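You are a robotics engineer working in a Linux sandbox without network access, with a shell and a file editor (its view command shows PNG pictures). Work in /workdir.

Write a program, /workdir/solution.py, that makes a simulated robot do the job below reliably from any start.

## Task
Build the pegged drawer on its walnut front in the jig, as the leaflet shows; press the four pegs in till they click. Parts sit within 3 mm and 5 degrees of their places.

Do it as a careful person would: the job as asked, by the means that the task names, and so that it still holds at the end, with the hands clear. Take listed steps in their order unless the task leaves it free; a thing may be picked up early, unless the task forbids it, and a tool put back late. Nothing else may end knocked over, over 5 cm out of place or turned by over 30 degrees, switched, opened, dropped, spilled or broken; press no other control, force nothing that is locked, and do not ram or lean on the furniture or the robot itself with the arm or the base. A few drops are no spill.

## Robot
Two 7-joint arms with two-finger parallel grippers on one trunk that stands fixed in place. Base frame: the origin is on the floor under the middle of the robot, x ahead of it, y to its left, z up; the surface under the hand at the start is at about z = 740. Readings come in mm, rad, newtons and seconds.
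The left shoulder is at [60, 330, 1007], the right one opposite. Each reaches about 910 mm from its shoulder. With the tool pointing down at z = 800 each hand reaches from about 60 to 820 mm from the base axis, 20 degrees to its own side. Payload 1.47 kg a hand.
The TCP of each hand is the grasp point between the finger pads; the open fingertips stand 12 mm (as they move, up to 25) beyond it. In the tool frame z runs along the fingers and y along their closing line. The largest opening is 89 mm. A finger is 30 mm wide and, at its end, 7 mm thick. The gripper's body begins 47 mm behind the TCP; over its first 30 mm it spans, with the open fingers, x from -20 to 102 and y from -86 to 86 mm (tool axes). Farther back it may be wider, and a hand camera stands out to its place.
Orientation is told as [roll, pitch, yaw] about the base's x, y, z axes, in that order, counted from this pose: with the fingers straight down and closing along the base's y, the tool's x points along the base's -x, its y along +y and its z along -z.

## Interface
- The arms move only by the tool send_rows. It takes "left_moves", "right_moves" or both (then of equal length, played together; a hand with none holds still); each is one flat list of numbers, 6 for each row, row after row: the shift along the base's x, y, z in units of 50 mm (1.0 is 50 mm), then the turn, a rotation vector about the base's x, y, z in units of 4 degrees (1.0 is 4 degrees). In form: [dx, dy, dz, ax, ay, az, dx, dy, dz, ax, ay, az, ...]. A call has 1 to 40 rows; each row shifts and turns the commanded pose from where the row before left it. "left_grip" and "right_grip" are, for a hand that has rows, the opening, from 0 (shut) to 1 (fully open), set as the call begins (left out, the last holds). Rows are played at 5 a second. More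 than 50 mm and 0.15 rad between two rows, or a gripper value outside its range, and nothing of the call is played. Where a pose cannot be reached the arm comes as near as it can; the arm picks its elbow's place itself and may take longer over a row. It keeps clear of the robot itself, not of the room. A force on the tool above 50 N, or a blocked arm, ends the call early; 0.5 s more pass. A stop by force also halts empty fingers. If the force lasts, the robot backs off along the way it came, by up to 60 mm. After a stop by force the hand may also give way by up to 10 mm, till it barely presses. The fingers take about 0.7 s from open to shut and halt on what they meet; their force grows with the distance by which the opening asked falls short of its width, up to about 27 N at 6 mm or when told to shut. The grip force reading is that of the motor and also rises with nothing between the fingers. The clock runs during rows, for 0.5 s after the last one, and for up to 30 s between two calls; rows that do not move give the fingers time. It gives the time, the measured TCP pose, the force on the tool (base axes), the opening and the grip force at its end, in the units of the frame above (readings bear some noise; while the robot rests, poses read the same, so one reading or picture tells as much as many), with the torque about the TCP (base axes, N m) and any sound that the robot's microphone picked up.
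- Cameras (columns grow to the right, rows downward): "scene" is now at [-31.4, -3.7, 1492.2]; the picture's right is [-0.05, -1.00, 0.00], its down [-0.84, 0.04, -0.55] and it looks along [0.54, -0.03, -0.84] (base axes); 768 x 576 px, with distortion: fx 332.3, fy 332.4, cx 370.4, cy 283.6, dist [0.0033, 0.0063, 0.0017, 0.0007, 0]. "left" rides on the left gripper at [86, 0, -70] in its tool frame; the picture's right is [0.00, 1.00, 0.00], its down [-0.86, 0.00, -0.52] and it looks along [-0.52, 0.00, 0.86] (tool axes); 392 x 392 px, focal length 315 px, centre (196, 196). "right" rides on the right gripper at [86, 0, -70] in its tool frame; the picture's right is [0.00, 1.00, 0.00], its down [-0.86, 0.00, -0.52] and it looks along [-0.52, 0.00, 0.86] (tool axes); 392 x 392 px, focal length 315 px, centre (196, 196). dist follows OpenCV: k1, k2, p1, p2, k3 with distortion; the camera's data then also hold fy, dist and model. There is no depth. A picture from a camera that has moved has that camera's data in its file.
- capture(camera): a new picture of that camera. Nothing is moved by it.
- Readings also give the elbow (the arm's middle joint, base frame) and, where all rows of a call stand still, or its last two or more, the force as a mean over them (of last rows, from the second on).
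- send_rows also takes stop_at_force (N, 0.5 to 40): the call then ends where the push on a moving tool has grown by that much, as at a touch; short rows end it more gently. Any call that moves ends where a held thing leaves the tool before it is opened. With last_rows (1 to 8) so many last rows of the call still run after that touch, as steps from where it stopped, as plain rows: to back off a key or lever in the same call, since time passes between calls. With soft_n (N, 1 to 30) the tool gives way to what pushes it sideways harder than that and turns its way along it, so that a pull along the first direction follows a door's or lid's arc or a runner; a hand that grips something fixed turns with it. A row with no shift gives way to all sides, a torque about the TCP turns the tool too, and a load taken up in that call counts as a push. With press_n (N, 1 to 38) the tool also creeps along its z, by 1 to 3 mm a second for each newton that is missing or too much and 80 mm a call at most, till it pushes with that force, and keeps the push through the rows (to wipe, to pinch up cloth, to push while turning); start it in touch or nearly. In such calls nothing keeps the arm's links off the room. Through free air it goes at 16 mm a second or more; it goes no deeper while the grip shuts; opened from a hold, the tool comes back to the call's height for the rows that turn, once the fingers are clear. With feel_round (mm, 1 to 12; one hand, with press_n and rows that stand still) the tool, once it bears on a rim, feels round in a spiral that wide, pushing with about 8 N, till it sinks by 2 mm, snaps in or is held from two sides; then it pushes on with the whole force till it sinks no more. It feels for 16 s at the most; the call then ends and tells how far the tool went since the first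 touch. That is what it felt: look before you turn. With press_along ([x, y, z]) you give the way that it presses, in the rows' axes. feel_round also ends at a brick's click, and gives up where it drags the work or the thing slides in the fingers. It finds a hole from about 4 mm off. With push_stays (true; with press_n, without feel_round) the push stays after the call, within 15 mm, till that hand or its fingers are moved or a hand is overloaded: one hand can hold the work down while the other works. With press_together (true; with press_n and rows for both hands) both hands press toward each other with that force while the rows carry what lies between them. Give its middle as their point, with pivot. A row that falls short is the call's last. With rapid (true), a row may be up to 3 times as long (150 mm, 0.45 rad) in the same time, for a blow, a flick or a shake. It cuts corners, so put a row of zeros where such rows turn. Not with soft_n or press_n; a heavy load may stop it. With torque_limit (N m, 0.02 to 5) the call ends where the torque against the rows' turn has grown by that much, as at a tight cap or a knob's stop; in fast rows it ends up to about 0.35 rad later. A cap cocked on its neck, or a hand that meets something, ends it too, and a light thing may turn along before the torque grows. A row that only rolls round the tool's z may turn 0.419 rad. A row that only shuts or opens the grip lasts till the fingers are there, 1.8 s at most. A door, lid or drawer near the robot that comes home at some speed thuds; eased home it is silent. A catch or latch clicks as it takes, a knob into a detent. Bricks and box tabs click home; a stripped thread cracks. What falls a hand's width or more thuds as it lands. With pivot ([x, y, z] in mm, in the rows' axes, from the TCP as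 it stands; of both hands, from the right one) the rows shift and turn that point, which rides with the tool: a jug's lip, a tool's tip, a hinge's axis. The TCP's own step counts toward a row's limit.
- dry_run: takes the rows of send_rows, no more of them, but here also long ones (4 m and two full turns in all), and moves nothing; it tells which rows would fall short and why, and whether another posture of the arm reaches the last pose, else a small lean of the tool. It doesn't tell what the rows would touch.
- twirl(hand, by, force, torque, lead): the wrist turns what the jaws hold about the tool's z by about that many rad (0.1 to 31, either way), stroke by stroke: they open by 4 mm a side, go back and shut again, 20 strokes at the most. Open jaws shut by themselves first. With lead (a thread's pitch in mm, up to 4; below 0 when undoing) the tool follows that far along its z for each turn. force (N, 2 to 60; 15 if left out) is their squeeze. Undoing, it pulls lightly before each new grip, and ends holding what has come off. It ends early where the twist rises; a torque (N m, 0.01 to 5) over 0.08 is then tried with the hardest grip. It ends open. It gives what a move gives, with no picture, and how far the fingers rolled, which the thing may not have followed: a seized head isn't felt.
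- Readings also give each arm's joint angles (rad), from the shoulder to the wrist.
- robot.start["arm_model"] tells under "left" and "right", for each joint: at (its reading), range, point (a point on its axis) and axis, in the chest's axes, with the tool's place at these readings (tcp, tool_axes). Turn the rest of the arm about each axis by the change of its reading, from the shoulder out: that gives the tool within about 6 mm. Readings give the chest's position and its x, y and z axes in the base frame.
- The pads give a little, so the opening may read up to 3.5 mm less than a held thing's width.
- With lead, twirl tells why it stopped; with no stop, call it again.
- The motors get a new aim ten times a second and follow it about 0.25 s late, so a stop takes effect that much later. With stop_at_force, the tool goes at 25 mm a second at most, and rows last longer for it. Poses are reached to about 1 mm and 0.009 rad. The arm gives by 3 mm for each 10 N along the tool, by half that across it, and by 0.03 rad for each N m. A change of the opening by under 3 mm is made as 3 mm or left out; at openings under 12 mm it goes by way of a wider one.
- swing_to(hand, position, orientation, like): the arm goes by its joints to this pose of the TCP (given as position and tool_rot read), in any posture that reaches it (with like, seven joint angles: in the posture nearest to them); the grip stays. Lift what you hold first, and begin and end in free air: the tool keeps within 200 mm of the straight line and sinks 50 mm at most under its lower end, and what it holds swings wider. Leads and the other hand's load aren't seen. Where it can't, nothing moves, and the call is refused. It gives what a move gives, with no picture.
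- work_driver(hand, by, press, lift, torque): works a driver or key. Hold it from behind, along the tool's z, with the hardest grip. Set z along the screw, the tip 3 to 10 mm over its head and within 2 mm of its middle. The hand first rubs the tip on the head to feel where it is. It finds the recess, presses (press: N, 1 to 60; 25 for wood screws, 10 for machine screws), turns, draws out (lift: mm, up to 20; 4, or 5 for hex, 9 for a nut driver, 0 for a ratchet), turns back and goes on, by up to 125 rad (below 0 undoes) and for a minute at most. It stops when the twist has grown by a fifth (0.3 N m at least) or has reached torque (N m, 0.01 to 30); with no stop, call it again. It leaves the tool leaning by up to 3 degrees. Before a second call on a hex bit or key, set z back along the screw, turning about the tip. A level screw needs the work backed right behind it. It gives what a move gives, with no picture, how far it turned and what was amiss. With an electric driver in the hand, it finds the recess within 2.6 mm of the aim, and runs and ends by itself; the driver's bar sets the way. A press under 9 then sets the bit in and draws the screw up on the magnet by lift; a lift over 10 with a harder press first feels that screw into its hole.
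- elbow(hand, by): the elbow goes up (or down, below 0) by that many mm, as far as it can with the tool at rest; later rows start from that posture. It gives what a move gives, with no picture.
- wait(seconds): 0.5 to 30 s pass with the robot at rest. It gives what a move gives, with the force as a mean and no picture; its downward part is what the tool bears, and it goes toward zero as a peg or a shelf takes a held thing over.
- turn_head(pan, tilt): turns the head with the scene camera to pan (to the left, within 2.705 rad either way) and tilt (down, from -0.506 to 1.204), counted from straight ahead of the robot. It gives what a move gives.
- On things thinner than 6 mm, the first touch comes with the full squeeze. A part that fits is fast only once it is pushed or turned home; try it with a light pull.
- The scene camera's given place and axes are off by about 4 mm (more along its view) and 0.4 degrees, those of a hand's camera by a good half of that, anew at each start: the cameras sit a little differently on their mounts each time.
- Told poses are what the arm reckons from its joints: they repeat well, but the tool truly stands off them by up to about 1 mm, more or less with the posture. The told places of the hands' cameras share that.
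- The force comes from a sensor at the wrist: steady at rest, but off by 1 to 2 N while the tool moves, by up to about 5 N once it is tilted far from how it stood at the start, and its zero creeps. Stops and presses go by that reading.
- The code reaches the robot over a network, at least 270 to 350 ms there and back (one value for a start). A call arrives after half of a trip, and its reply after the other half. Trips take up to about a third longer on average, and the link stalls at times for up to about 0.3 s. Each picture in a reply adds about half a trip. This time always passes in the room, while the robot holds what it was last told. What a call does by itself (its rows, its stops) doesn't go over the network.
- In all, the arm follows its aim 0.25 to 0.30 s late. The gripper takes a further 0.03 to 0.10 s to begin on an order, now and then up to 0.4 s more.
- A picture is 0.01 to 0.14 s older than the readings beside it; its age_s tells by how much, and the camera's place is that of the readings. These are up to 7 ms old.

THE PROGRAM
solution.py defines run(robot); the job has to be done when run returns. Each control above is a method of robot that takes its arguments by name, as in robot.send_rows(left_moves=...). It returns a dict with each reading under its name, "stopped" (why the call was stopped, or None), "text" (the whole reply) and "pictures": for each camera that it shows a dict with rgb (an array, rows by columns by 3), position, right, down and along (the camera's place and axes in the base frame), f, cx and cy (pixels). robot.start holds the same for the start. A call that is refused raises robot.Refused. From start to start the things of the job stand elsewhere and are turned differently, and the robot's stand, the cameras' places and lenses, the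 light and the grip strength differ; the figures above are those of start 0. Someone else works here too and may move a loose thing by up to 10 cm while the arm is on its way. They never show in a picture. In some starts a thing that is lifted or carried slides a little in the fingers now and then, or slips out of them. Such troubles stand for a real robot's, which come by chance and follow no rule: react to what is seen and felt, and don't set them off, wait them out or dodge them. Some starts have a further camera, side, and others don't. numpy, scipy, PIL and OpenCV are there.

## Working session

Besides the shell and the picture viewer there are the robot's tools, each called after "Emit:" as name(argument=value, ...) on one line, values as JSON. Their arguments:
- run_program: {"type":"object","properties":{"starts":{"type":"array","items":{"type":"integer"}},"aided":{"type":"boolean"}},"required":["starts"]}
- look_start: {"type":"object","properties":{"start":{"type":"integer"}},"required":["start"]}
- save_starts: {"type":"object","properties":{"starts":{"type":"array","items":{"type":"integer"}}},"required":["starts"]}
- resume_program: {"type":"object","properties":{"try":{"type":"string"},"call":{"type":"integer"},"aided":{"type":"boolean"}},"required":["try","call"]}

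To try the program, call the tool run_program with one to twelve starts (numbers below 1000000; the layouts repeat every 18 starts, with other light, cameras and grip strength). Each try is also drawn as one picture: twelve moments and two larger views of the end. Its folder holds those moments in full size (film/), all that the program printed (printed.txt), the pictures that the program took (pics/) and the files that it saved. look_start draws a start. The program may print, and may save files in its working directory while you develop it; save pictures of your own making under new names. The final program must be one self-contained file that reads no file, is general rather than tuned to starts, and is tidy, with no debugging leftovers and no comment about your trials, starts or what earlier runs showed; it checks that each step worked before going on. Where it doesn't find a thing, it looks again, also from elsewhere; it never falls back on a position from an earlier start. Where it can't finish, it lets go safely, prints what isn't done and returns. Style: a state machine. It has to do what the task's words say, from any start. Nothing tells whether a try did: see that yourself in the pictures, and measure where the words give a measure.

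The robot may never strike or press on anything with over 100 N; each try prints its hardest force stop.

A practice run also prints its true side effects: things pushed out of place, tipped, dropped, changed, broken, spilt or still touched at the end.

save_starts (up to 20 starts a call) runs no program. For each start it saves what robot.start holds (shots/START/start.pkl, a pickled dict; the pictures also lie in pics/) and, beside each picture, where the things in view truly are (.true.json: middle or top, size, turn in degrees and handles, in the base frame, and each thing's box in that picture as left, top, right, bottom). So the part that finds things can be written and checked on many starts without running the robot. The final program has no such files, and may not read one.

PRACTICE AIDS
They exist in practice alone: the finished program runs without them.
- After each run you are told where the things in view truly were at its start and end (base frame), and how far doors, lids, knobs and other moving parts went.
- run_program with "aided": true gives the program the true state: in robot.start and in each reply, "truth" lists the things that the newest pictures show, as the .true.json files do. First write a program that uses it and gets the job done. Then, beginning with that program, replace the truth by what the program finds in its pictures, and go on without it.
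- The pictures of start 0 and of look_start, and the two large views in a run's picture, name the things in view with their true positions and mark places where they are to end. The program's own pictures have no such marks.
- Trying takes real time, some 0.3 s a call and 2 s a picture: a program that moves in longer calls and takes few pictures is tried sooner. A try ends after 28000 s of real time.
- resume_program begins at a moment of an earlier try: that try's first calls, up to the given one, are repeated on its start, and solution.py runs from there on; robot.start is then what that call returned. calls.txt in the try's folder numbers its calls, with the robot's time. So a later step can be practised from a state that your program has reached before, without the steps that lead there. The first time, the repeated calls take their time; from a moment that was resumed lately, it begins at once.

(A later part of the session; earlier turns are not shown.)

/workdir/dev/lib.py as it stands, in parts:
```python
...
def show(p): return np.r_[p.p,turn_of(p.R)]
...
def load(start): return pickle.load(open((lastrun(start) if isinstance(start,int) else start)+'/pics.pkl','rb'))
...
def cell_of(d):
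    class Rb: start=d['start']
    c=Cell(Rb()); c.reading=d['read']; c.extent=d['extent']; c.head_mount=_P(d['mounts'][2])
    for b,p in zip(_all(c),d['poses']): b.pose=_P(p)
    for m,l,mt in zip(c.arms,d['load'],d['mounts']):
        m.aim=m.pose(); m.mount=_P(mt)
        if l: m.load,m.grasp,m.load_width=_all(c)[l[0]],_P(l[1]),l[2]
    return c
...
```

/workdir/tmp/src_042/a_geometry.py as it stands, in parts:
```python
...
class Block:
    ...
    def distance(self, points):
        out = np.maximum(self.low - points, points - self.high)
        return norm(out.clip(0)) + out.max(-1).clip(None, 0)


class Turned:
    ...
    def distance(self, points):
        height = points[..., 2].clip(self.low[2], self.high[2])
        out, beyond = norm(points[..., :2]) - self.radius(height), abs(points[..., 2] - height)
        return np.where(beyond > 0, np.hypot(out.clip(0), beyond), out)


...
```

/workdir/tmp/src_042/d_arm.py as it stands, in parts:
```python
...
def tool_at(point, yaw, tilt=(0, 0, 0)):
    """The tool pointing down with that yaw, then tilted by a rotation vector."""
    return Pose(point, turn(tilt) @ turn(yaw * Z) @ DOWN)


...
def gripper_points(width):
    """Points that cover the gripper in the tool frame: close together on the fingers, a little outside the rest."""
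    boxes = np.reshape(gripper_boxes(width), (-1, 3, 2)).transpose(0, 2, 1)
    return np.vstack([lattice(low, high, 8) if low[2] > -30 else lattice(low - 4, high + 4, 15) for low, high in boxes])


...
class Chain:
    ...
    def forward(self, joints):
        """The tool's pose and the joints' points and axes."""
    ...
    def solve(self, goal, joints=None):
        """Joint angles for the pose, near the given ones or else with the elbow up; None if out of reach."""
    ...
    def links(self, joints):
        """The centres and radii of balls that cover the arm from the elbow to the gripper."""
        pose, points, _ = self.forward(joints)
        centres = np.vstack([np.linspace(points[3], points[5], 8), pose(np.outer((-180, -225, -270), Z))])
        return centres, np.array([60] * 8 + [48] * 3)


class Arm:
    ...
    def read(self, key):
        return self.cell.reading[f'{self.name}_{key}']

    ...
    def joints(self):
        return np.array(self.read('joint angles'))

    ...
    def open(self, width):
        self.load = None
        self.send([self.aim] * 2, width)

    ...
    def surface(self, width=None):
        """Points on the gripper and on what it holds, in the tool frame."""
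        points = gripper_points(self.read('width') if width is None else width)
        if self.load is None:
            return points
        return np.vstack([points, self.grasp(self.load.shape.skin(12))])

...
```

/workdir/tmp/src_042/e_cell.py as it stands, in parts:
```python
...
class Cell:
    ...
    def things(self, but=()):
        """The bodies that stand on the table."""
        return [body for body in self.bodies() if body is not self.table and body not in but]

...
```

View /workdir/tmp/m.png

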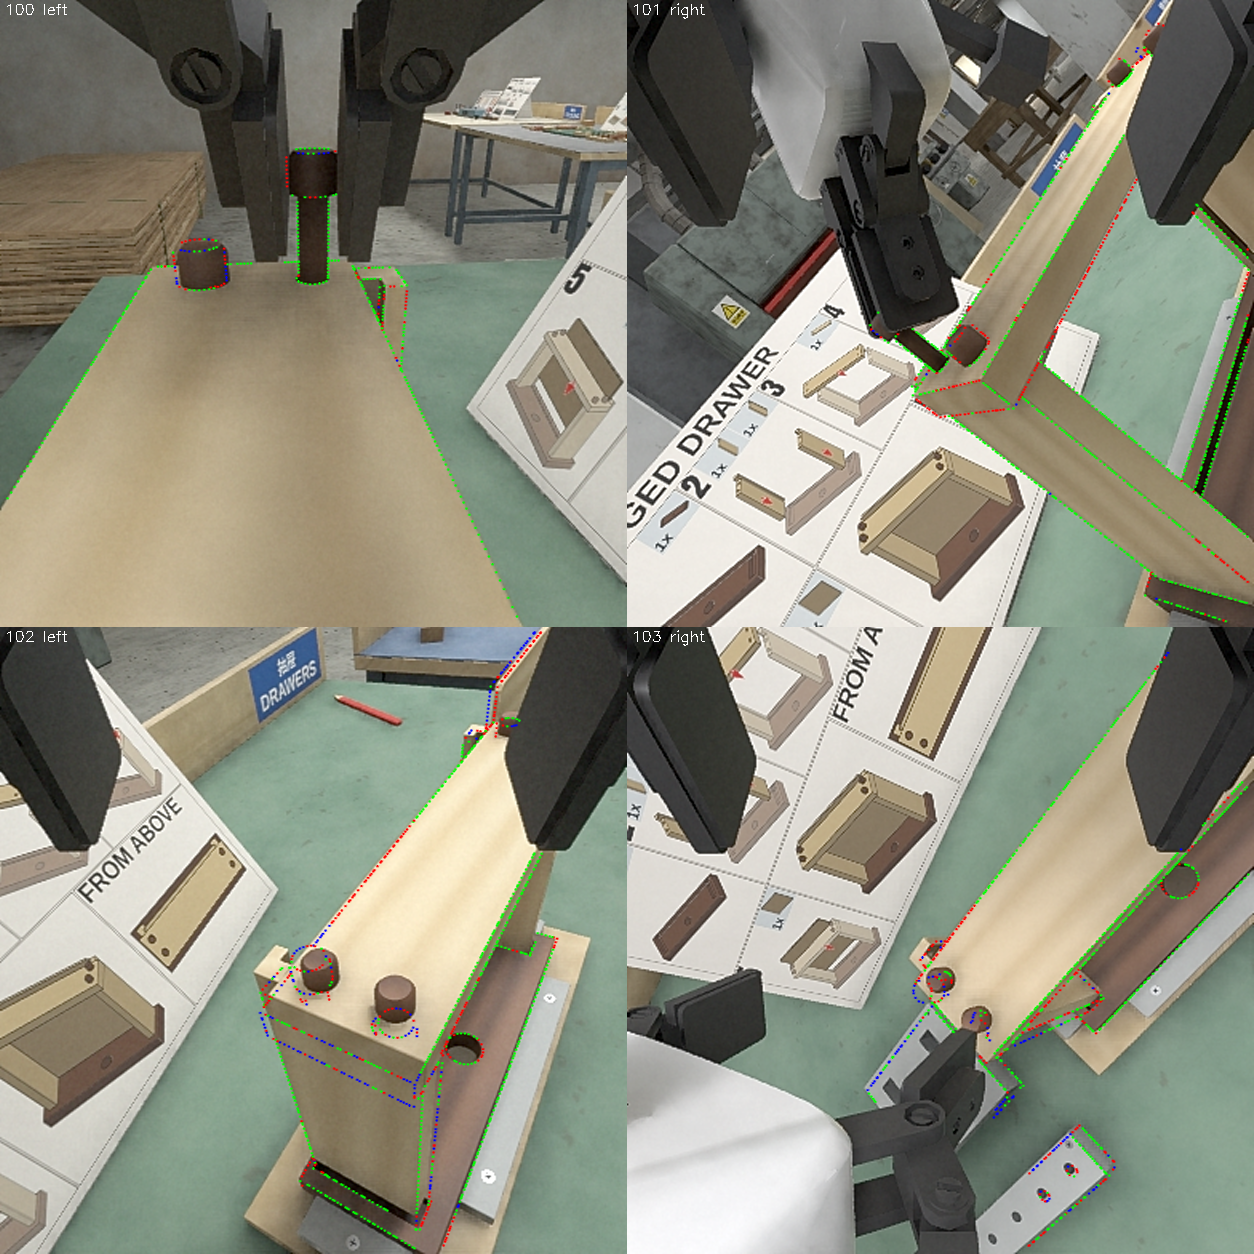

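```bash
cd /workdir; cat > tmp/t_k.py <<'E'
exec(open('/workdir/dev/lib.py').read())
P=load(132); c=cell_of(P[101]); l,r=c.arms; l.load=None
q0=r.joints(); q1=r.chain.solve(r.home); print(q0,q1,show(r.pose()))
T=c.things()
for s in np.linspace(0,0.5,16):
    q=q0+s*(q1-q0); p=r.chain.forward(q)[0]; pts=p(r.surface()); ce,ra=r.chain.links(q)
    print('%.2f'%s,p.p,min((round(b.distance(pts).min(),1),b.name) for b in T),min((round((b.distance(ce)-ra).min(),1),b.name) for b in T))
print('left, leaving')
print(min((round(b.distance(l.pose()(l.surface(26))).min(),1),b.name) for b in T if b.name!='peg'))
for p,t,y in [((443.3,137.3,963.8),(34.5,-2.9,0),84.6),((443,137.1,962.6),(34.5,-2.9,0),84.6),((441.8,120.1,986.6),(34.5,-2.9,0),84.6)]:
    pose=tool_at(p,y,t)
    for w in (12.5,26):
        print(w,[(b.name,round(b.distance(pose(gripper_points(w))).min(),1)) for b in T if b.distance(pose(gripper_points(w))).min()<12])
E
OMP_NUM_THREADS=1 python3 tmp/t_k.py; awk '$2>1008 && $2<1040' runs/042_start132/calls.txt; ls runs/042_start132/film
```

```text
[ 1.34  0.2   0.02  2.01 -1.24  1.12 -0.02] [-1.34 -0.29  0.    1.94 -0.    1.49  0.06] [343.7  158.7  988.6   61.71 106.93  35.75]
0.00 [343.8  158.77 988.38] (np.float64(47.7), 'arm base') (np.float64(71.7), 'arm base')
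0.03 [384.32 125.96 992.93] (np.float64(33.0), 'back') (np.float64(101.4), 'arm base')
0.07 [420.87  89.99 997.25] (np.float64(14.6), 'back') (np.float64(131.5), 'arm base')
0.10 [ 453.25   51.35 1001.34] (np.float64(19.0), 'back') (np.float64(142.9), 'back')
0.13 [ 481.31   10.56 1005.24] (np.float64(23.1), 'back') (np.float64(136.8), 'back')
0.17 [ 504.95  -31.9  1008.94] (np.float64(28.6), 'back') (np.float64(138.5), 'back')
0.20 [ 524.14  -75.51 1012.49] (np.float64(32.2), 'peg') (np.float64(145.6), 'back')
0.23 [ 538.92 -119.8  1015.88] (np.float64(36.5), 'peg') (np.float64(144.9), 'peg')
0.27 [ 549.35 -164.32 1019.16] (np.float64(57.4), 'right side') (np.float64(150.9), 'peg')
0.30 [ 555.57 -208.62 1022.34] (np.float64(65.7), 'bottom') (np.float64(164.5), 'peg')
0.33 [ 557.75 -252.31 1025.44] (np.float64(72.5), 'bottom') (np.float64(183.8), 'bottom')
0.37 [ 556.09 -295.02 1028.48] (np.float64(76.3), 'bottom') (np.float64(191.8), 'bottom')
0.40 [ 550.82 -336.42 1031.5 ] (np.float64(77.8), 'bottom') (np.float64(200.0), 'bottom')
0.43 [ 542.21 -376.23 1034.51] (np.float64(78.6), 'bottom') (np.float64(207.5), 'bottom')
0.47 [ 530.54 -414.2  1037.54] (np.float64(82.2), 'bottom') (np.float64(214.3), 'bottom')
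0.50 [ 516.09 -450.12 1040.61] (np.float64(96.6), 'bottom') (np.float64(220.5), 'bottom')
left, leaving
(np.float64(9.9), 'back')
12.5 [('left side', np.float64(8.1)), ('back', np.float64(2.8)), ('peg', np.float64(11.0)), ('peg', np.float64(-0.6))]
26 [('left side', np.float64(8.3)), ('back', np.float64(3.1)), ('peg', np.float64(4.7)), ('peg', np.float64(6.1))]
12.5 [('left side', np.float64(7.2)), ('back', np.float64(1.6)), ('peg', np.float64(10.5)), ('peg', np.float64(-0.9))]
26 [('left side', np.float64(7.3)), ('back', np.float64(1.9)), ('peg', np.float64(4.3)), ('peg', np.float64(5.8))]
12.5 [('peg', np.float64(11.7))]
26 []
468 1008.9 s send_rows
469 1009.2 s capture
470 1009.7 s capture
471 1011.6 s send_rows
472 1013.1 s send_rows
473 1014.9 s send_rows
474 1015.5 s dry_run
475 1016.6 s send_rows
476 1017.0 s dry_run
477 1018.7 s send_rows
478 1022.2 s swing_to
479 1026.3 s swing_to
480 1026.7 s dry_run
481 1034.6 s send_rows
482 1036.6 s send_rows
483 1038.5 s send_rows
00_0s.png
01_94s.png
02_200s.png
03_406s.png
04_741s.png
05_1019s.png
06_1337s.png
07_1731s.png
08_2156s.png
09_2470s.png
10_2677s.png
11_2958s.png
```

```bash
cd /workdir; cat > solution.py <<'E'
def run(robot):
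    robot.capture(camera='scene')
E
```

```text
(no output)
```

Emit:
resume_program(try="042_start132", call=478, aided=true)

```text
start 132: the program ran to its end; ended at 1016 s after 1 calls; force stops 0; side effects: none; picture: runs/043_start132/film.png
truly, at the start (base frame, mm): left maple side middle [465.0, 365.0, 832.0], turned -90.0 degrees; right maple side middle [465.0, 295.0, 831.0], turned -90.0 degrees; housed maple back middle [299.0, -75.0, 748.0], turned 103.0 degrees; sliding plywood bottom middle [478.0, -260.0, 835.0], turned -90.0 degrees; button peg middle [343.0, 425.0, 745.0], turned -139.0 degrees; button peg middle [330.0, 348.0, 763.0], turned -90.0 degrees; button peg middle [330.0, 312.0, 763.0], turned -90.0 degrees; button peg middle [330.0, 276.0, 763.0], turned -90.0 degrees; leaflet middle [622.0, 156.0, 873.0], turned -88.0 degrees; grooved drawer front middle [430.0, 50.0, 761.0], turned -90.0 degrees
truly, at the end (base frame, mm): left maple side middle [436.0, 157.0, 847.0], turned -90.0 degrees; right maple side middle [435.0, -58.0, 846.0], turned -90.0 degrees; housed maple back middle [427.0, 50.0, 924.0], turned -90.0 degrees; sliding plywood bottom middle [478.0, -260.0, 835.0], turned -90.0 degrees; button peg middle [444.0, 157.0, 938.0], turned -110.0 degrees; button peg middle [416.0, 157.0, 923.0], turned -91.0 degrees; button peg middle [443.0, -58.0, 924.0], turned -90.0 degrees; button peg middle [415.0, -57.0, 923.0], turned -91.0 degrees; grooved drawer front middle [430.0, 50.0, 761.0], turned -90.0 degrees; leaflet middle [716.0, 140.0, 873.0], turned -82.0 degrees
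```

Emit:
resume_program(try="042_start132", call=479, aided=true)

```text
start 132: the program ran to its end; ended at 1020 s after 1 calls; force stops 0; side effects: none; picture: runs/044_start132/film.png
truly, at the start (base frame, mm): left maple side middle [465.0, 365.0, 832.0], turned -90.0 degrees; right maple side middle [465.0, 295.0, 831.0], turned -90.0 degrees; housed maple back middle [299.0, -75.0, 748.0], turned 103.0 degrees; sliding plywood bottom middle [478.0, -260.0, 835.0], turned -90.0 degrees; button peg middle [343.0, 425.0, 745.0], turned -139.0 degrees; button peg middle [330.0, 348.0, 763.0], turned -90.0 degrees; button peg middle [330.0, 312.0, 763.0], turned -90.0 degrees; button peg middle [330.0, 276.0, 763.0], turned -90.0 degrees; leaflet middle [622.0, 156.0, 873.0], turned -88.0 degrees; grooved drawer front middle [430.0, 50.0, 761.0], turned -90.0 degrees
truly, at the end (base frame, mm): left maple side middle [436.0, 157.0, 847.0], turned -90.0 degrees; right maple side middle [435.0, -58.0, 846.0], turned -90.0 degrees; housed maple back middle [427.0, 50.0, 924.0], turned -90.0 degrees; sliding plywood bottom middle [478.0, -260.0, 835.0], turned -90.0 degrees; button peg middle [444.0, 157.0, 938.0], turned -110.0 degrees; button peg middle [416.0, 157.0, 923.0], turned -91.0 degrees; button peg middle [443.0, -58.0, 924.0], turned -90.0 degrees; button peg middle [415.0, -57.0, 923.0], turned -91.0 degrees
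```

Emit:
resume_program(try="042_start132", call=481, aided=true)

```text
start 132: the program ran to its end; ended at 1029 s after 1 calls; force stops 0; side effects: none; picture: runs/045_start132/film.png
truly, at the start (base frame, mm): left maple side middle [465.0, 365.0, 832.0], turned -90.0 degrees; right maple side middle [465.0, 295.0, 831.0], turned -90.0 degrees; housed maple back middle [299.0, -75.0, 748.0], turned 103.0 degrees; sliding plywood bottom middle [478.0, -260.0, 835.0], turned -90.0 degrees; button peg middle [343.0, 425.0, 745.0], turned -139.0 degrees; button peg middle [330.0, 348.0, 763.0], turned -90.0 degrees; button peg middle [330.0, 312.0, 763.0], turned -90.0 degrees; button peg middle [330.0, 276.0, 763.0], turned -90.0 degrees; leaflet middle [622.0, 156.0, 873.0], turned -88.0 degrees; grooved drawer front middle [430.0, 50.0, 761.0], turned -90.0 degrees
truly, at the end (base frame, mm): left maple side middle [436.0, 157.0, 847.0], turned -90.0 degrees; right maple side middle [435.0, -58.0, 846.0], turned -90.0 degrees; housed maple back middle [427.0, 50.0, 924.0], turned -90.0 degrees; sliding plywood bottom middle [478.0, -260.0, 835.0], turned -90.0 degrees; button peg middle [444.0, 157.0, 938.0], turned -110.0 degrees; button peg middle [416.0, 157.0, 923.0], turned -91.0 degrees; button peg middle [443.0, -58.0, 924.0], turned -90.0 degrees; button peg middle [415.0, -57.0, 923.0], turned -91.0 degrees; grooved drawer front middle [430.0, 50.0, 761.0], turned -90.0 degrees; leaflet middle [716.0, 140.0, 873.0], turned -82.0 degrees
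```

```bash
cd /workdir; grep -nE "stopped" runs/042_start132/log.txt | grep -v "changed by as much" | sed 's/  */ /g; s/q=\[[^]]*\]//' | cut -c1-190 | head -12; grep -E "^(spot|refit) leaflet" runs/042_start132/log.txt
```

```text
441: send r t=757.3 p=[779.8 -28.1 869.2] tilt=[ 0.2 -30.3] yaw=179.9 F=[-0.4, 0.2, -0.7] w=88.8  stopped in row 10 (right hand): the arm was blocked (hand on something outside); the comma 
442: send r t=761.5 p=[789.4 -19.5 874.7] tilt=[ 1.4 -32.6] yaw=-113.0 F=[-0.2, 0.9, 0.6] w=88.8  stopped in row 14 (right hand): the arm was blocked (hand on something outside); the comma 
443: send r t=768.2 p=[798.1 -45.4 872.4] tilt=[ 14.3 -29.9] yaw=119.4 F=[-0.2, -0.2, -1.1] w=88.8  stopped in row 26 (right hand): the arm was blocked (hand on something outside); the comma
450: send l t=785.2 p=[779.7 277. 868.4] tilt=[ 14.6 -26.5] yaw=-159.8 F=[1.9, 1.5, -0.8] w=88.8  stopped in row 10 (left hand): the force on the tool passed its limit at 50 N (the reading 
702: send l t=1132.7 p=[790.1 281.4 879.9] tilt=[ 7.9 -23.1] yaw=-167.0 F=[-4.0, 3.8, 4.8] w=86.4  stopped in row 9 (left hand): the force on the tool passed its limit at 87 N (the readings 
706: send l t=1142.0 p=[810.9 411.6 909.1] tilt=[-20.3 -42.1] yaw=-141.2 F=[-2.3, 1.1, 2.9] w=88.1  stopped in row 9 (left hand): the force on the tool passed its limit at 62 N (the readings
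709: send l t=1150.2 p=[834. 342. 986.7] tilt=[ 16.8 -35.5] yaw=120.9 F=[0.5, -0.3, 1.4] w=88.8  stopped in row 8 (left hand): the force on the tool passed its limit at 76 N (the readings 
710: send l t=1153.5 p=[840.3 337.3 992.3] tilt=[ 14. -35.5] yaw=138.5 F=[0.3, 0.9, 0.9] w=88.8  stopped in row 9 (left hand): the force on the tool passed its limit at 61 N (the readings 
739: send l t=1188.2 p=[718.9 300. 831.7] tilt=[12.5 -8.3] yaw=59.7 F=[-4.7, -0.3, 1.1] w=88.3  stopped in row 11 (left hand): the force on the tool passed its limit at 65 N (the reading 
740: send l t=1192.0 p=[727.1 297.7 837.2] tilt=[ 9.1 -10.4] yaw=85.7 F=[-5.4, 0.7, 2.1] w=87.6  stopped in row 11 (left hand): the force on the tool passed its limit at 50 N (the reading 
759: send l t=1241.2 p=[737.2 275.8 845.6] tilt=[-2.2 -4.7] yaw=167.9 F=[-5.0, -2.3, 3.6] w=88.8  stopped in row 8 (left hand): the force on the tool passed its limit at 59 N (the readings 
763: send l t=1252.4 p=[742.5 142.6 872.8] tilt=[-13. -8.9] yaw=-59.8 F=[-3.9, 0.3, 1.5] w=88.8  stopped in row 9 (left hand): the force on the tool passed its limit at 50 N (the readings 
spot leaflet [ 805.3  -355.33  740.      0.      0.     24.  ] 0.79
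refit leaflet [ 869.94 -274.83  739.99   -3.97   29.82   14.8 ] 0.26 158
refit leaflet [ 893.83 -280.22  739.99   -3.75   29.84   13.99] 0.30 165
```

Emit:
resume_program(try="042_start132", call=488, aided=true)

```text
start 132: the program ran to its end; ended at 1043 s after 1 calls; force stops 0; side effects: none; picture: runs/046_start132/film.png
truly, at the start (base frame, mm): left maple side middle [465.0, 365.0, 832.0], turned -90.0 degrees; right maple side middle [465.0, 295.0, 831.0], turned -90.0 degrees; housed maple back middle [299.0, -75.0, 748.0], turned 103.0 degrees; sliding plywood bottom middle [478.0, -260.0, 835.0], turned -90.0 degrees; button peg middle [343.0, 425.0, 745.0], turned -139.0 degrees; button peg middle [330.0, 348.0, 763.0], turned -90.0 degrees; button peg middle [330.0, 312.0, 763.0], turned -90.0 degrees; button peg middle [330.0, 276.0, 763.0], turned -90.0 degrees; leaflet middle [622.0, 156.0, 873.0], turned -88.0 degrees; grooved drawer front middle [430.0, 50.0, 761.0], turned -90.0 degrees
truly, at the end (base frame, mm): left maple side middle [436.0, 157.0, 847.0], turned -90.0 degrees; right maple side middle [435.0, -58.0, 846.0], turned -90.0 degrees; housed maple back middle [427.0, 50.0, 924.0], turned -90.0 degrees; sliding plywood bottom middle [478.0, -260.0, 835.0], turned -90.0 degrees; button peg middle [444.0, 157.0, 923.0], turned -110.0 degrees; button peg middle [416.0, 158.0, 923.0], turned -91.0 degrees; button peg middle [443.0, -58.0, 924.0], turned -90.0 degrees; button peg middle [415.0, -58.0, 923.0], turned -91.0 degrees; grooved drawer front middle [430.0, 50.0, 761.0], turned -90.0 degrees; leaflet middle [716.0, 140.0, 873.0], turned -82.0 degrees
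```

```bash
cd /workdir; python3 - <<'E'
import glob,re,numpy as np
for f in sorted(glob.glob('/workdir/runs/04[02]*/log.txt')+glob.glob('/workdir/runs/03[56]*/log.txt')):
    L=open(f).read().splitlines()
    s=[re.sub(r'\s+',' ',l[13:]) for l in L if l.startswith('spot leaflet') or l.startswith('refit leaflet')]
    st=sum('stopped' in l and 'changed by as much' not in l and 'left the tool' not in l for l in L)
    print(f.split('/')[-2][:3],f.split('/')[-2][9:],st,s[0].split(']')[-1],[x.split(']')[-1] for x in s[1:]],s[-1][:50])
E
```

```text
035 12 2  0.83 [' 0.97 257']  [734.75 22.56 739.71 -0.17 30.04 0.57] 0.97 257
035 14 2  0.83 [' 0.95 241']  [775.55 -71.11 739.5 2.55 29.97 -9.71] 0.95 241
035 15 0  0.84 [' 0.76 226']  [730.06 258.29 739.95 2.86 29.89 -10.05] 0.76 226
035 18 0  0.81 [' 0.92 216']  [677.15 76.33 739.95 -3.77 29.84 13.97] 0.92 216
035 19 0  0.82 [' 0.79 206']  [696.66 158.55 739.81 -2.33 29.92 8.81] 0.79 206
035 20 0  0.84 [' 0.74 226']  [716.88 220.9 740. 1.17 29.93 -3.5 ] 0.74 226
035 22 0  0.83 [' 0.80 214']  [710.69 264.88 739.91 -4.95 29.67 18.65] 0.80 214
035 25 2  0.86 [' 0.80 210']  [616.52 83.1 739.94 0.59 29.92 -1.87] 0.80 210
035 26 0  0.84 [' 0.81 241']  [626.65 101.94 739.85 4.07 29.82 -15.51] 0.81 241
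035 5 2  0.85 [' 0.85 190']  [714.47 -53.57 740.08 2.24 29.97 -8.44] 0.85 190
035 6 0  0.80 [' 0.77 237']  [525.3 151.61 740.01 -0.32 29.9 1.79] 0.77 237
035 9 0  0.83 [' 0.79 188']  [588.19 121.14 739.93 -0.03 29.95 0.4 ] 0.79 188
036 100 0  0.84 [' 0.79 249']  [599.73 187.02 740.13 -2.15 29.92 8.2 ] 0.79 249
036 101 0  0.88 [' 0.89 208']  [608.62 67.7 739.7 2.65 29.89 -9.71] 0.89 208
036 102 2  0.85 [' 0.87 185']  [745.96 23.82 740.04 0.01 30.01 -0.09] 0.87 185
036 103 0  0.87 [' 0.74 183']  [629. 169.93 739.66 -0.19 29.97 0.61] 0.74 183
036 104 0  0.83 [' 0.77 230']  [792.65 -72.37 739.86 2.4 29.9 -8.8 ] 0.77 230
036 105 2  0.85 [' 0.84 201']  [716.78 243.76 739.8 2.82 29.9 -11.01] 0.84 201
036 106 0  0.90 [' 0.75 232']  [707.92 134.77 739.75 3.01 29.89 -11.5 ] 0.75 232
036 107 0  0.83 [' 0.85 219']  [542.6 252.75 739.74 -1.38 29.99 4.61] 0.85 219
036 108 4  0.82 [' 0.77 244']  [663.28 88.92 739.89 -3.57 29.79 13.12] 0.77 244
036 109 0  0.82 [' 0.78 196']  [700.21 157.38 740. -2.52 29.89 9.51] 0.78 196
036 110 0  0.85 [' 0.75 204']  [694.46 223.81 739.96 1.34 29.97 -4.59] 0.75 204
036 111 0  0.84 [' 0.84 228']  [612.39 189.24 739.48 -0.79 30.02 2.3 ] 0.84 228
040 112 0  0.83 [' 0.82 220', ' 0.76 228']  [700.7 264.9 739.55 -5.04 29.76 18.81] 0.76 228
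040 113 0  0.87 [' 0.86 211', ' 0.85 223']  [708.86 -39.52 739.62 2.27 29.94 -8.37] 0.85 223
040 114 2  0.80 [' 0.94 200', ' 0.79 206']  [527.47 153.61 739.89 -0.52 29.89 2.41] 0.79 206
040 115 0  0.86 [' 0.93 189', ' 0.90 200']  [615.94 86.22 740.07 0.64 29.99 -2.38] 0.90 200
040 116 2  0.88 [' 0.91 262', ' 0.82 273']  [630.82 96.36 739.24 4.02 29.78 -15.64] 0.82 273
040 117 0  0.84 [' 0.79 205', ' 0.88 202']  [591.62 119.37 740.13 -0.25 29.88 1.77] 0.88 202
040 118 0  0.84 [' 0.79 238', ' 0.79 236']  [596.71 184.87 739.53 -2.26 29.89 8.31] 0.79 236
040 119 4  0.88 [' 0.75 263', ' 0.78 275']  [595.68 59. 739.77 2.66 29.74 -8.61] 0.78 275
040 120 2  0.85 [' 0.64 186', ' 0.58 186']  [740.52 28.62 739.93 -0. 29.93 0.11] 0.58 186
040 121 0  0.86 [' 0.75 200', ' 0.75 202']  [629.73 167.67 739.72 -0.09 29.92 0.94] 0.75 202
040 122 0  0.83 [' 0.89 193', ' 0.88 205']  [791.82 -73.43 739.91 2.51 29.95 -9.44] 0.88 205
040 123 0  0.83 [' 0.75 190', ' 0.76 190']  [732.49 253.94 739.63 2.81 29.85 -10.12] 0.76 190
042 124 0  0.91 [' 0.70 208', ' 0.73 204']  [719.83 134.24 739.22 2.8 29.88 -10.91] 0.73 204
042 125 0  0.83 [' 0.80 199', ' 0.79 203']  [551.53 251.78 739.2 -1.76 29.94 5.8 ] 0.79 203
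042 126 0  0.82 [' 0.78 265', ' 0.76 262']  [661.03 72.74 739.39 -3.68 29.91 14.42] 0.76 262
042 127 0  0.84 [' 0.78 177', ' 0.79 192']  [703.94 163.02 739.59 -2.44 29.89 9.16] 0.79 192
042 128 2  0.84 [' 0.77 199', ' 0.75 194']  [702.93 220.4 739.6 1.3 29.94 -4.47] 0.75 194
042 129 0  0.83 [' 0.93 242', ' 0.65 251']  [618.53 185.04 740.22 -0.87 29.98 3.63] 0.65 251
042 130 0  0.82 [' 0.74 206', ' 0.75 223']  [702.63 267.09 739.67 -4.92 29.64 18.65] 0.75 223
042 131 0  0.87 [' 0.57 253', ' 0.77 266']  [700.77 -37.98 739.93 2.14 29.82 -7.39] 0.77 266
042 132 29  0.79 [' 0.26 158', ' 0.30 165']  [ 893.83 -280.22 739.99 -3.75 29.84 13.99] 0.30 1
042 133 0  0.87 [' 0.74 213', ' 0.74 218']  [611.36 83.96 739.49 0.54 29.93 -2.03] 0.74 218
042 134 2  0.89 [' 0.84 256', ' 0.83 259']  [625.5 97.7 739.61 4.22 29.57 -13.9 ] 0.83 259
042 135 0  0.82 [' 0.98 259', ' 0.95 263']  [587.48 118.33 740.01 -0.3 30.07 0.54] 0.95 263
```

```bash
cd /workdir && ls && wc -l src/*.py && ls runs | tail -30 && cat src/c_finding.py
```

```text
dev
pics
runs
shots
solution.py
src
start0
tmp
   295 src/a_geometry.py
   274 src/b_vision.py
   233 src/c_finding.py
   509 src/d_arm.py
   337 src/e_cell.py
   622 src/f_job.py
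   128 src/g_run.py
  2398 total
040_start118
040_start119
040_start120
040_start121
040_start122
040_start123
041_start1
041_start123
041_start13
041_start14
041_start3
041_start4
041_start5
041_start9
042_start124
042_start125
042_start126
042_start127
042_start128
042_start129
042_start130
042_start131
042_start132
042_start133
042_start134
042_start135
043_start132
044_start132
045_start132
046_start132


# ---------------------------------------------------------------- finding things by colour

# log(red / green) and log(blue / green), each less that of the table's green mat
COLOURS = {'mat': (0, 0), 'grey': (0.2, 0.13), 'maple': (0.32, -0.11), 'walnut': (0.55, -0.11), 'red': (1.2, 0)}
UNSEEN = 0.5


def colour_maps(view):
    """For each colour, how well each pixel matches it, from 0 to 1."""
    if view.colours is None:
        red, green, blue = np.log(cv2.GaussianBlur(view.image, (0, 0), 0.7) + 4).transpose(2, 0, 1)
        tones = np.stack([red - green, blue - green, green], -1)
        lit = tones[(green > 3.9) & (green < 5.4)]
        greenness = -np.maximum(lit[:, 0], lit[:, 1]) - lit[:, :2].mean(1)
        mat = np.median(lit[greenness > 0.75 * np.percentile(greenness, 96)], axis=0)
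        tones -= mat
        misses = {name: norm(tones[..., :2] - colour) for name, colour in COLOURS.items()}
        darkness = np.clip(-tones[..., 2] / 0.6, 0, 1) * (tones[..., 1] > -0.1)
        misses['maple'] += 0.12 * darkness
        weights = {name: np.exp(-miss / 0.03) for name, miss in misses.items()}
        bright = np.clip((tones[..., 2] + 2.3) / 0.6, 0, 1)
        weights['walnut'] *= ~grown((misses['red'] < 0.4) & (red > 4.2), 4)
        total = sum(weights.values()) + np.exp(-0.25 / 0.03)
        weights['peg'] = weights['walnut'] + 0.8 * weights['maple'] + 0.6 * weights['grey']     # from afar a peg's colour blurs
        view.colours = {name: np.float32(bright * weight / total) for name, weight in weights.items()}
        overexposed = red > np.log(250)     # there only the blue tells wood from grey
        view.colours['grey'][overexposed] = tones[overexposed, 1] > 0
        view.colours['maple'][overexposed] = np.where(tones[overexposed, 1] < 0.05, 1, UNSEEN)
        view.colours['walnut'][overexposed] = view.colours['mat'][overexposed] = 0
    return view.colours


def likeness(view, colour):
    """For each pixel, from 1 where it has the colour to -1 where it has another; 0 where that is not clear."""
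    maps = colour_maps(view)
    return np.clip(2 * maps[colour] - sum(maps[name] for name in COLOURS), -1, 1) * (view.image[..., 1] < 250)


def patches(view, body, others=()):
    """Points spread over the faces of the body that the view shows, a little in from its outline."""
    shape = body.shape
    surface, middle = shape.skin(body.size() / 22), (shape.low + shape.high) / 2
    inner = middle + (surface - middle) * (1 - 3.5 / (shape.high - shape.low))
    shown = view.shows(body.pose(surface), [body, *(other for other in others if other is not body)])
    return body.pose(inner[shown & shape.solid(inner)])


def colouring(views, body, others=()):
    """The shares of the body's visible faces that have its colour in the pictures, and that have another one."""
    found = np.concatenate([sample(likeness(view, body.shape.colour), view.project(patches(view, body, others))) for view in views])
    return (np.mean(found > 0.3), np.mean(found < -0.3)) if len(found) else (0.0, 0.0)


def silhouette(view, body):
    """The pixels that the box round a body takes up."""
    mask = np.zeros(view.image.shape[:2], np.uint8)
    points = body.pose(lattice(body.shape.low, body.shape.high, 40))
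    points = points[view.pose.local(points)[:, 2] > 15]
    if len(points) > 2:
        cv2.fillConvexPoly(mask, cv2.convexHull(np.int32(view.project(points).round())), 1)
    return mask > 0


def grown(mask, pixels):
    return cv2.dilate(np.uint8(mask), np.ones((2 * pixels + 1,) * 2)) > 0


def table_extent(view):
    """The least and the greatest x and y of the mat."""
    mat = cv2.morphologyEx(np.uint8(colour_maps(view)['mat'] > 0.9), cv2.MORPH_OPEN, np.ones((5, 5)))
    _, labels, stats, _ = cv2.connectedComponentsWithStats(mat)
    rows, columns = np.nonzero(labels == 1 + stats[1:, cv2.CC_STAT_AREA].argmax())
    return np.percentile(view.land(np.stack([columns, rows], 1), TABLE)[:, :2], (0.05, 99.95), axis=0)


def grid(low, high, step):
    """Places on the table between two corners."""
    return np.stack(np.meshgrid(*(np.arange(a, b, step) for a, b in zip(low[:2], high[:2])), TABLE), -1).reshape(-1, 3)


def spot(view, pieces, yaws, spots, known=(), rim=9.0):
    """The best pose on the table for a thing made of (shape, pose, colour) pieces, and its score from 0 to 1.

    The score tells how well the pieces have their colours, and the table round the first piece has the mat's.
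    """
    hidden = grown(np.any([silhouette(view, body) for body in [*known, *view.screens]], axis=0), 1)
    maps = {name: np.where(hidden, np.float32(UNSEEN), image) for name, image in colour_maps(view).items()}
    samples = []
    for shape, pose, colour in pieces:
        points, middle = shape.skin(norm(shape.high - shape.low) / 14), (shape.low + shape.high) / 2
        samples.append((pose(points), pose(middle + (points - middle) * (1 - 3 / (shape.high - shape.low))), colour))
    surface, core, colour = samples[0]
    low, high = surface.min(0), surface.max(0)
    ring = lattice(low - rim, high + rim, norm(high - low) / 14)
    ring = ring[(ring[:, 2] == low[2] - rim) & ((ring[:, :2] <= low[:2] - rim) | (ring[:, :2] >= high[:2] + rim)).any(1)]
    samples.append((ring * (1, 1, 0), ring * (1, 1, 0), 'mat'))
    probes = [(0, 0, high[2])] + [0.35 * (high - low)[:2].max() * level(way) + high[2] * Z for way in range(0, 360, 15)]
    spots = spots[view.frames(spots, -60)]
    spots = spots[sample(maps[colour] * ~hidden, view.project(spots[:, None] + probes)).max(1, initial=0) > 0.5]
    best = None, 0.0
    tiles = np.round(spots[:, :2] / 150)
    for tile, yaw in itertools.product(np.unique(tiles, axis=0), yaws):
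        here = spots[(tiles == tile).all(1)]
        frame = placed(here.mean(0), yaw)
        eye = frame.local(view.pose.p)
        shares = {}
        for surface, inner, colour in samples:
            seen = np.all([shape.passage(pose.local(surface), pose.local(eye)) < 1 for shape, pose, _ in pieces], axis=0)
            if seen.any():
                points = here[:, None] + inner[seen][::seen.sum() // 60 + 1] @ frame.R.T
                shares.setdefault(colour, []).append(sample(maps[colour], view.project(points), outside=UNSEEN).mean(1))
        scores = np.prod([np.mean(share, axis=0) for share in shares.values()], axis=0) ** (1 / len(shares))
        here, scores = here[scores > max(best[1], 0.4)], scores[scores > max(best[1], 0.4)]
        for body in known if len(here) else ():
            scores *= body.distance(here[:, None] + core @ frame.R.T).min(1) > -6
        if scores.max(initial=0) > best[1]:
            best = placed(here[scores.argmax()], yaw), scores.max()
    return best


SIDE_SLOTS = {way: Pose((0, 35 * way, 6)) for way in (1, -1)}
RACK_SLOTS = [Pose((0, y, 4)) for y in RACK_HOLES]
BOTTOM_SLOT = Pose((0, 0, 95))
LEAFLET_LEAN = Pose(R=turn(30 * Y))
LOOKS = {
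    'jig': [(JIG, Pose(), 'maple'), (FRONT, Pose(30 * Z), 'walnut')] + [(bar, Pose(), 'grey') for bar in JIG_BARS],
    'bottom stand': [(BOTTOM_STAND, Pose(), 'grey'), (BOTTOM, BOTTOM_SLOT, 'maple')],
    'side stand': [(SIDE_STAND, Pose(), 'grey')] + [(SIDES[way], slot, 'maple') for way, slot in SIDE_SLOTS.items()],
    'leaflet': [(LEAFLET, LEAFLET_LEAN, 'grey')],
    'rack': [(RACK, Pose(), 'grey')] + [(PEG, slot, 'peg') for slot in RACK_SLOTS],
}


def crossing(shape, eye, rays):
    """How far from the eye the rays enter and leave the box round a shape."""
    rays = np.where(abs(rays) < 1e-9, 1e-9, rays)
    ends = (shape.low - eye) / rays, (shape.high - eye) / rays
    return np.minimum(*ends).max(-1), np.maximum(*ends).min(-1)


class Strays:
    """The pixels of a view that have a colour which none of the known bodies accounts for."""

    def __init__(self, view, colour, known):
        self.view, self.tint = view, likeness(view, colour)
        rays, bodies, maps = view.ray(np.indices(view.size).T), [*known, *view.screens], colour_maps(view)
        self.depth, owners = np.full(self.tint.shape, 5000, np.float32), np.full(self.tint.shape, -1)
        for k, body in enumerate(bodies):
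            area = silhouette(view, body)
            enter, leave = crossing(body.shape, body.pose.local(view.pose.p), rays[area] @ body.pose.R)
            first = (enter < leave) & (enter < self.depth[area])
            area[area] = first
            self.depth[area], owners[area] = enter[first], k
        stray = (maps[colour] > 0.5) & (owners >= 0)
        for k, body in enumerate(bodies):
            if body.shape.colour in (colour, None):
                stray &= ~grown(owners == k, 4)
            else:
                stray &= (owners != k) | (maps[body.shape.colour] < 0.5)
        note('mask', self, stray)
        self.rays, self.ends = rays[stray], view.pose.p + rays[stray] * self.depth[stray, None]
        self.labels = cv2.connectedComponents(np.uint8(grown(stray, 1)))[1][stray]
        self.areas = np.bincount(self.labels, self.depth[stray] ** 2 / view.focal.prod())

    def blobs(self, shape):
        """The places of the patches that are large enough to be a part of that shape, the largest first."""
        least = 0.1 * np.sort(shape.high - shape.low)[1:].prod()
        return [self.ends[self.labels == k].mean(0) for k in np.argsort(-self.areas) if self.areas[k] > least]

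    def toward(self, point, radius):
        """Some rays of the larger patches that pass within the radius of a point."""
        near = norm(np.cross(self.rays, point - self.view.pose.p)) < radius
        areas = self.areas[self.labels] * near
        rays = self.rays[areas > 0.15 * areas.max(initial=0)]
        return rays[::len(rays) // 100 + 1]


def cover(seen, shape, point, known):
    """The pose of a shape near a point that best covers the stray pixels of several views, and no others."""
    middle, size = (shape.low + shape.high) / 2, norm(shape.high - shape.low)
    core = (shape.skin(size / 10) - middle) * (1 - 2 / (shape.high - shape.low))
    bundles = [strays.toward(point, 0.7 * size + 15) for strays in seen]
    neighbours = [body for body in known if body.distance(point) < size + 20]

    def misfit(places, turns):
        points = places[:, None] + core @ turns.transpose(0, 2, 1)
        gaps = np.min([body.distance(points) for body in neighbours], axis=0)
        cost = 2 * np.mean(gaps < -1.5, axis=1) + 0.02 * gaps.min(1).clip(0) + 0.3 * places[:, 2] / size
        for strays, rays in zip(seen, bundles):
            eye, pixels = strays.view.pose.p, strays.view.project(points)
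            shown = norm(points - eye) < sample(strays.depth, pixels) + 3
            if size * strays.view.focal[0] > 30 * norm(point - eye):
                cost += 2 * np.mean(shown * -sample(strays.tint, pixels).clip(None, 0), axis=1)
            if len(rays):
                enter, leave = crossing(shape, (eye - places)[:, None] @ turns + middle, rays @ turns)
                cost += 1.5 * (1 - np.exp(10 * (leave - enter).clip(None, 0) / size).mean(1))
        return cost

    chance = np.random.default_rng(0)
    places, turns = point + chance.normal(0, size / 4, (3000, 3)), Rotation.random(3000, chance).as_matrix()
    for count, spread in zip(np.geomspace(60, 2, 30).astype(int), np.geomspace(0.3, 0.01, 30)):
        costs = misfit(places, turns).reshape(-1, 12)
        best = (12 * np.arange(len(costs)) + costs.argmin(1))[costs.min(1).argsort()[:count]]
        steps = chance.normal(0, spread, (len(best), 12, 6)) * chance.random((len(best), 12, 6)) * (np.arange(12) > 0)[:, None]
        places = (places[best, None] + steps[..., :3] * size / 2).reshape(-1, 3)
        turns = np.repeat(turns[best], 12, axis=0) @ turn(steps[..., 3:].reshape(-1, 3) * 120)
    return Pose(places[0], turns[0]) @ Pose(-middle)


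def rested(part):
    """The part's pose, turned the shortest way so that it lies or stands on the table."""
    R = part.pose.R
    axis = 2 if part.shape is PEG else abs(R[2]).argmax()
    wanted = np.sign(R[2, axis]) * Z
    if part.shape is PEG and abs(R[2, 2]) < 0.7:
        wanted = raised_direction(heading(R[:, 2]), PEG_SLOPE)
    pose = part.pose.turned(turn_between(R[:, axis], wanted), part.middle())
    return pose + (TABLE - pose(part.shape.skin(4))[:, 2].min()) * Z


def tipped(part, vector):
    """The pose of a lying part when it is turned up on one of its lower edges, by a rotation vector in its own axes."""
    turned = Body(part.name, part.shape, part.pose @ Pose(R=turn(vector)))
    lowest = turned.corners()[:, 2].argmin()
    return turned.pose + (part.corners()[lowest] - turned.corners()[lowest])


def flips(part):
    """The poses in which the part takes up about the same room, but looks different."""
    axes = part.pose.R.T[:{PEG: 1, BOTTOM: 0}.get(part.shape, 3)]
    return [part.pose] + [part.pose.turned(180 * axis, part.middle()) for axis in axes]
```

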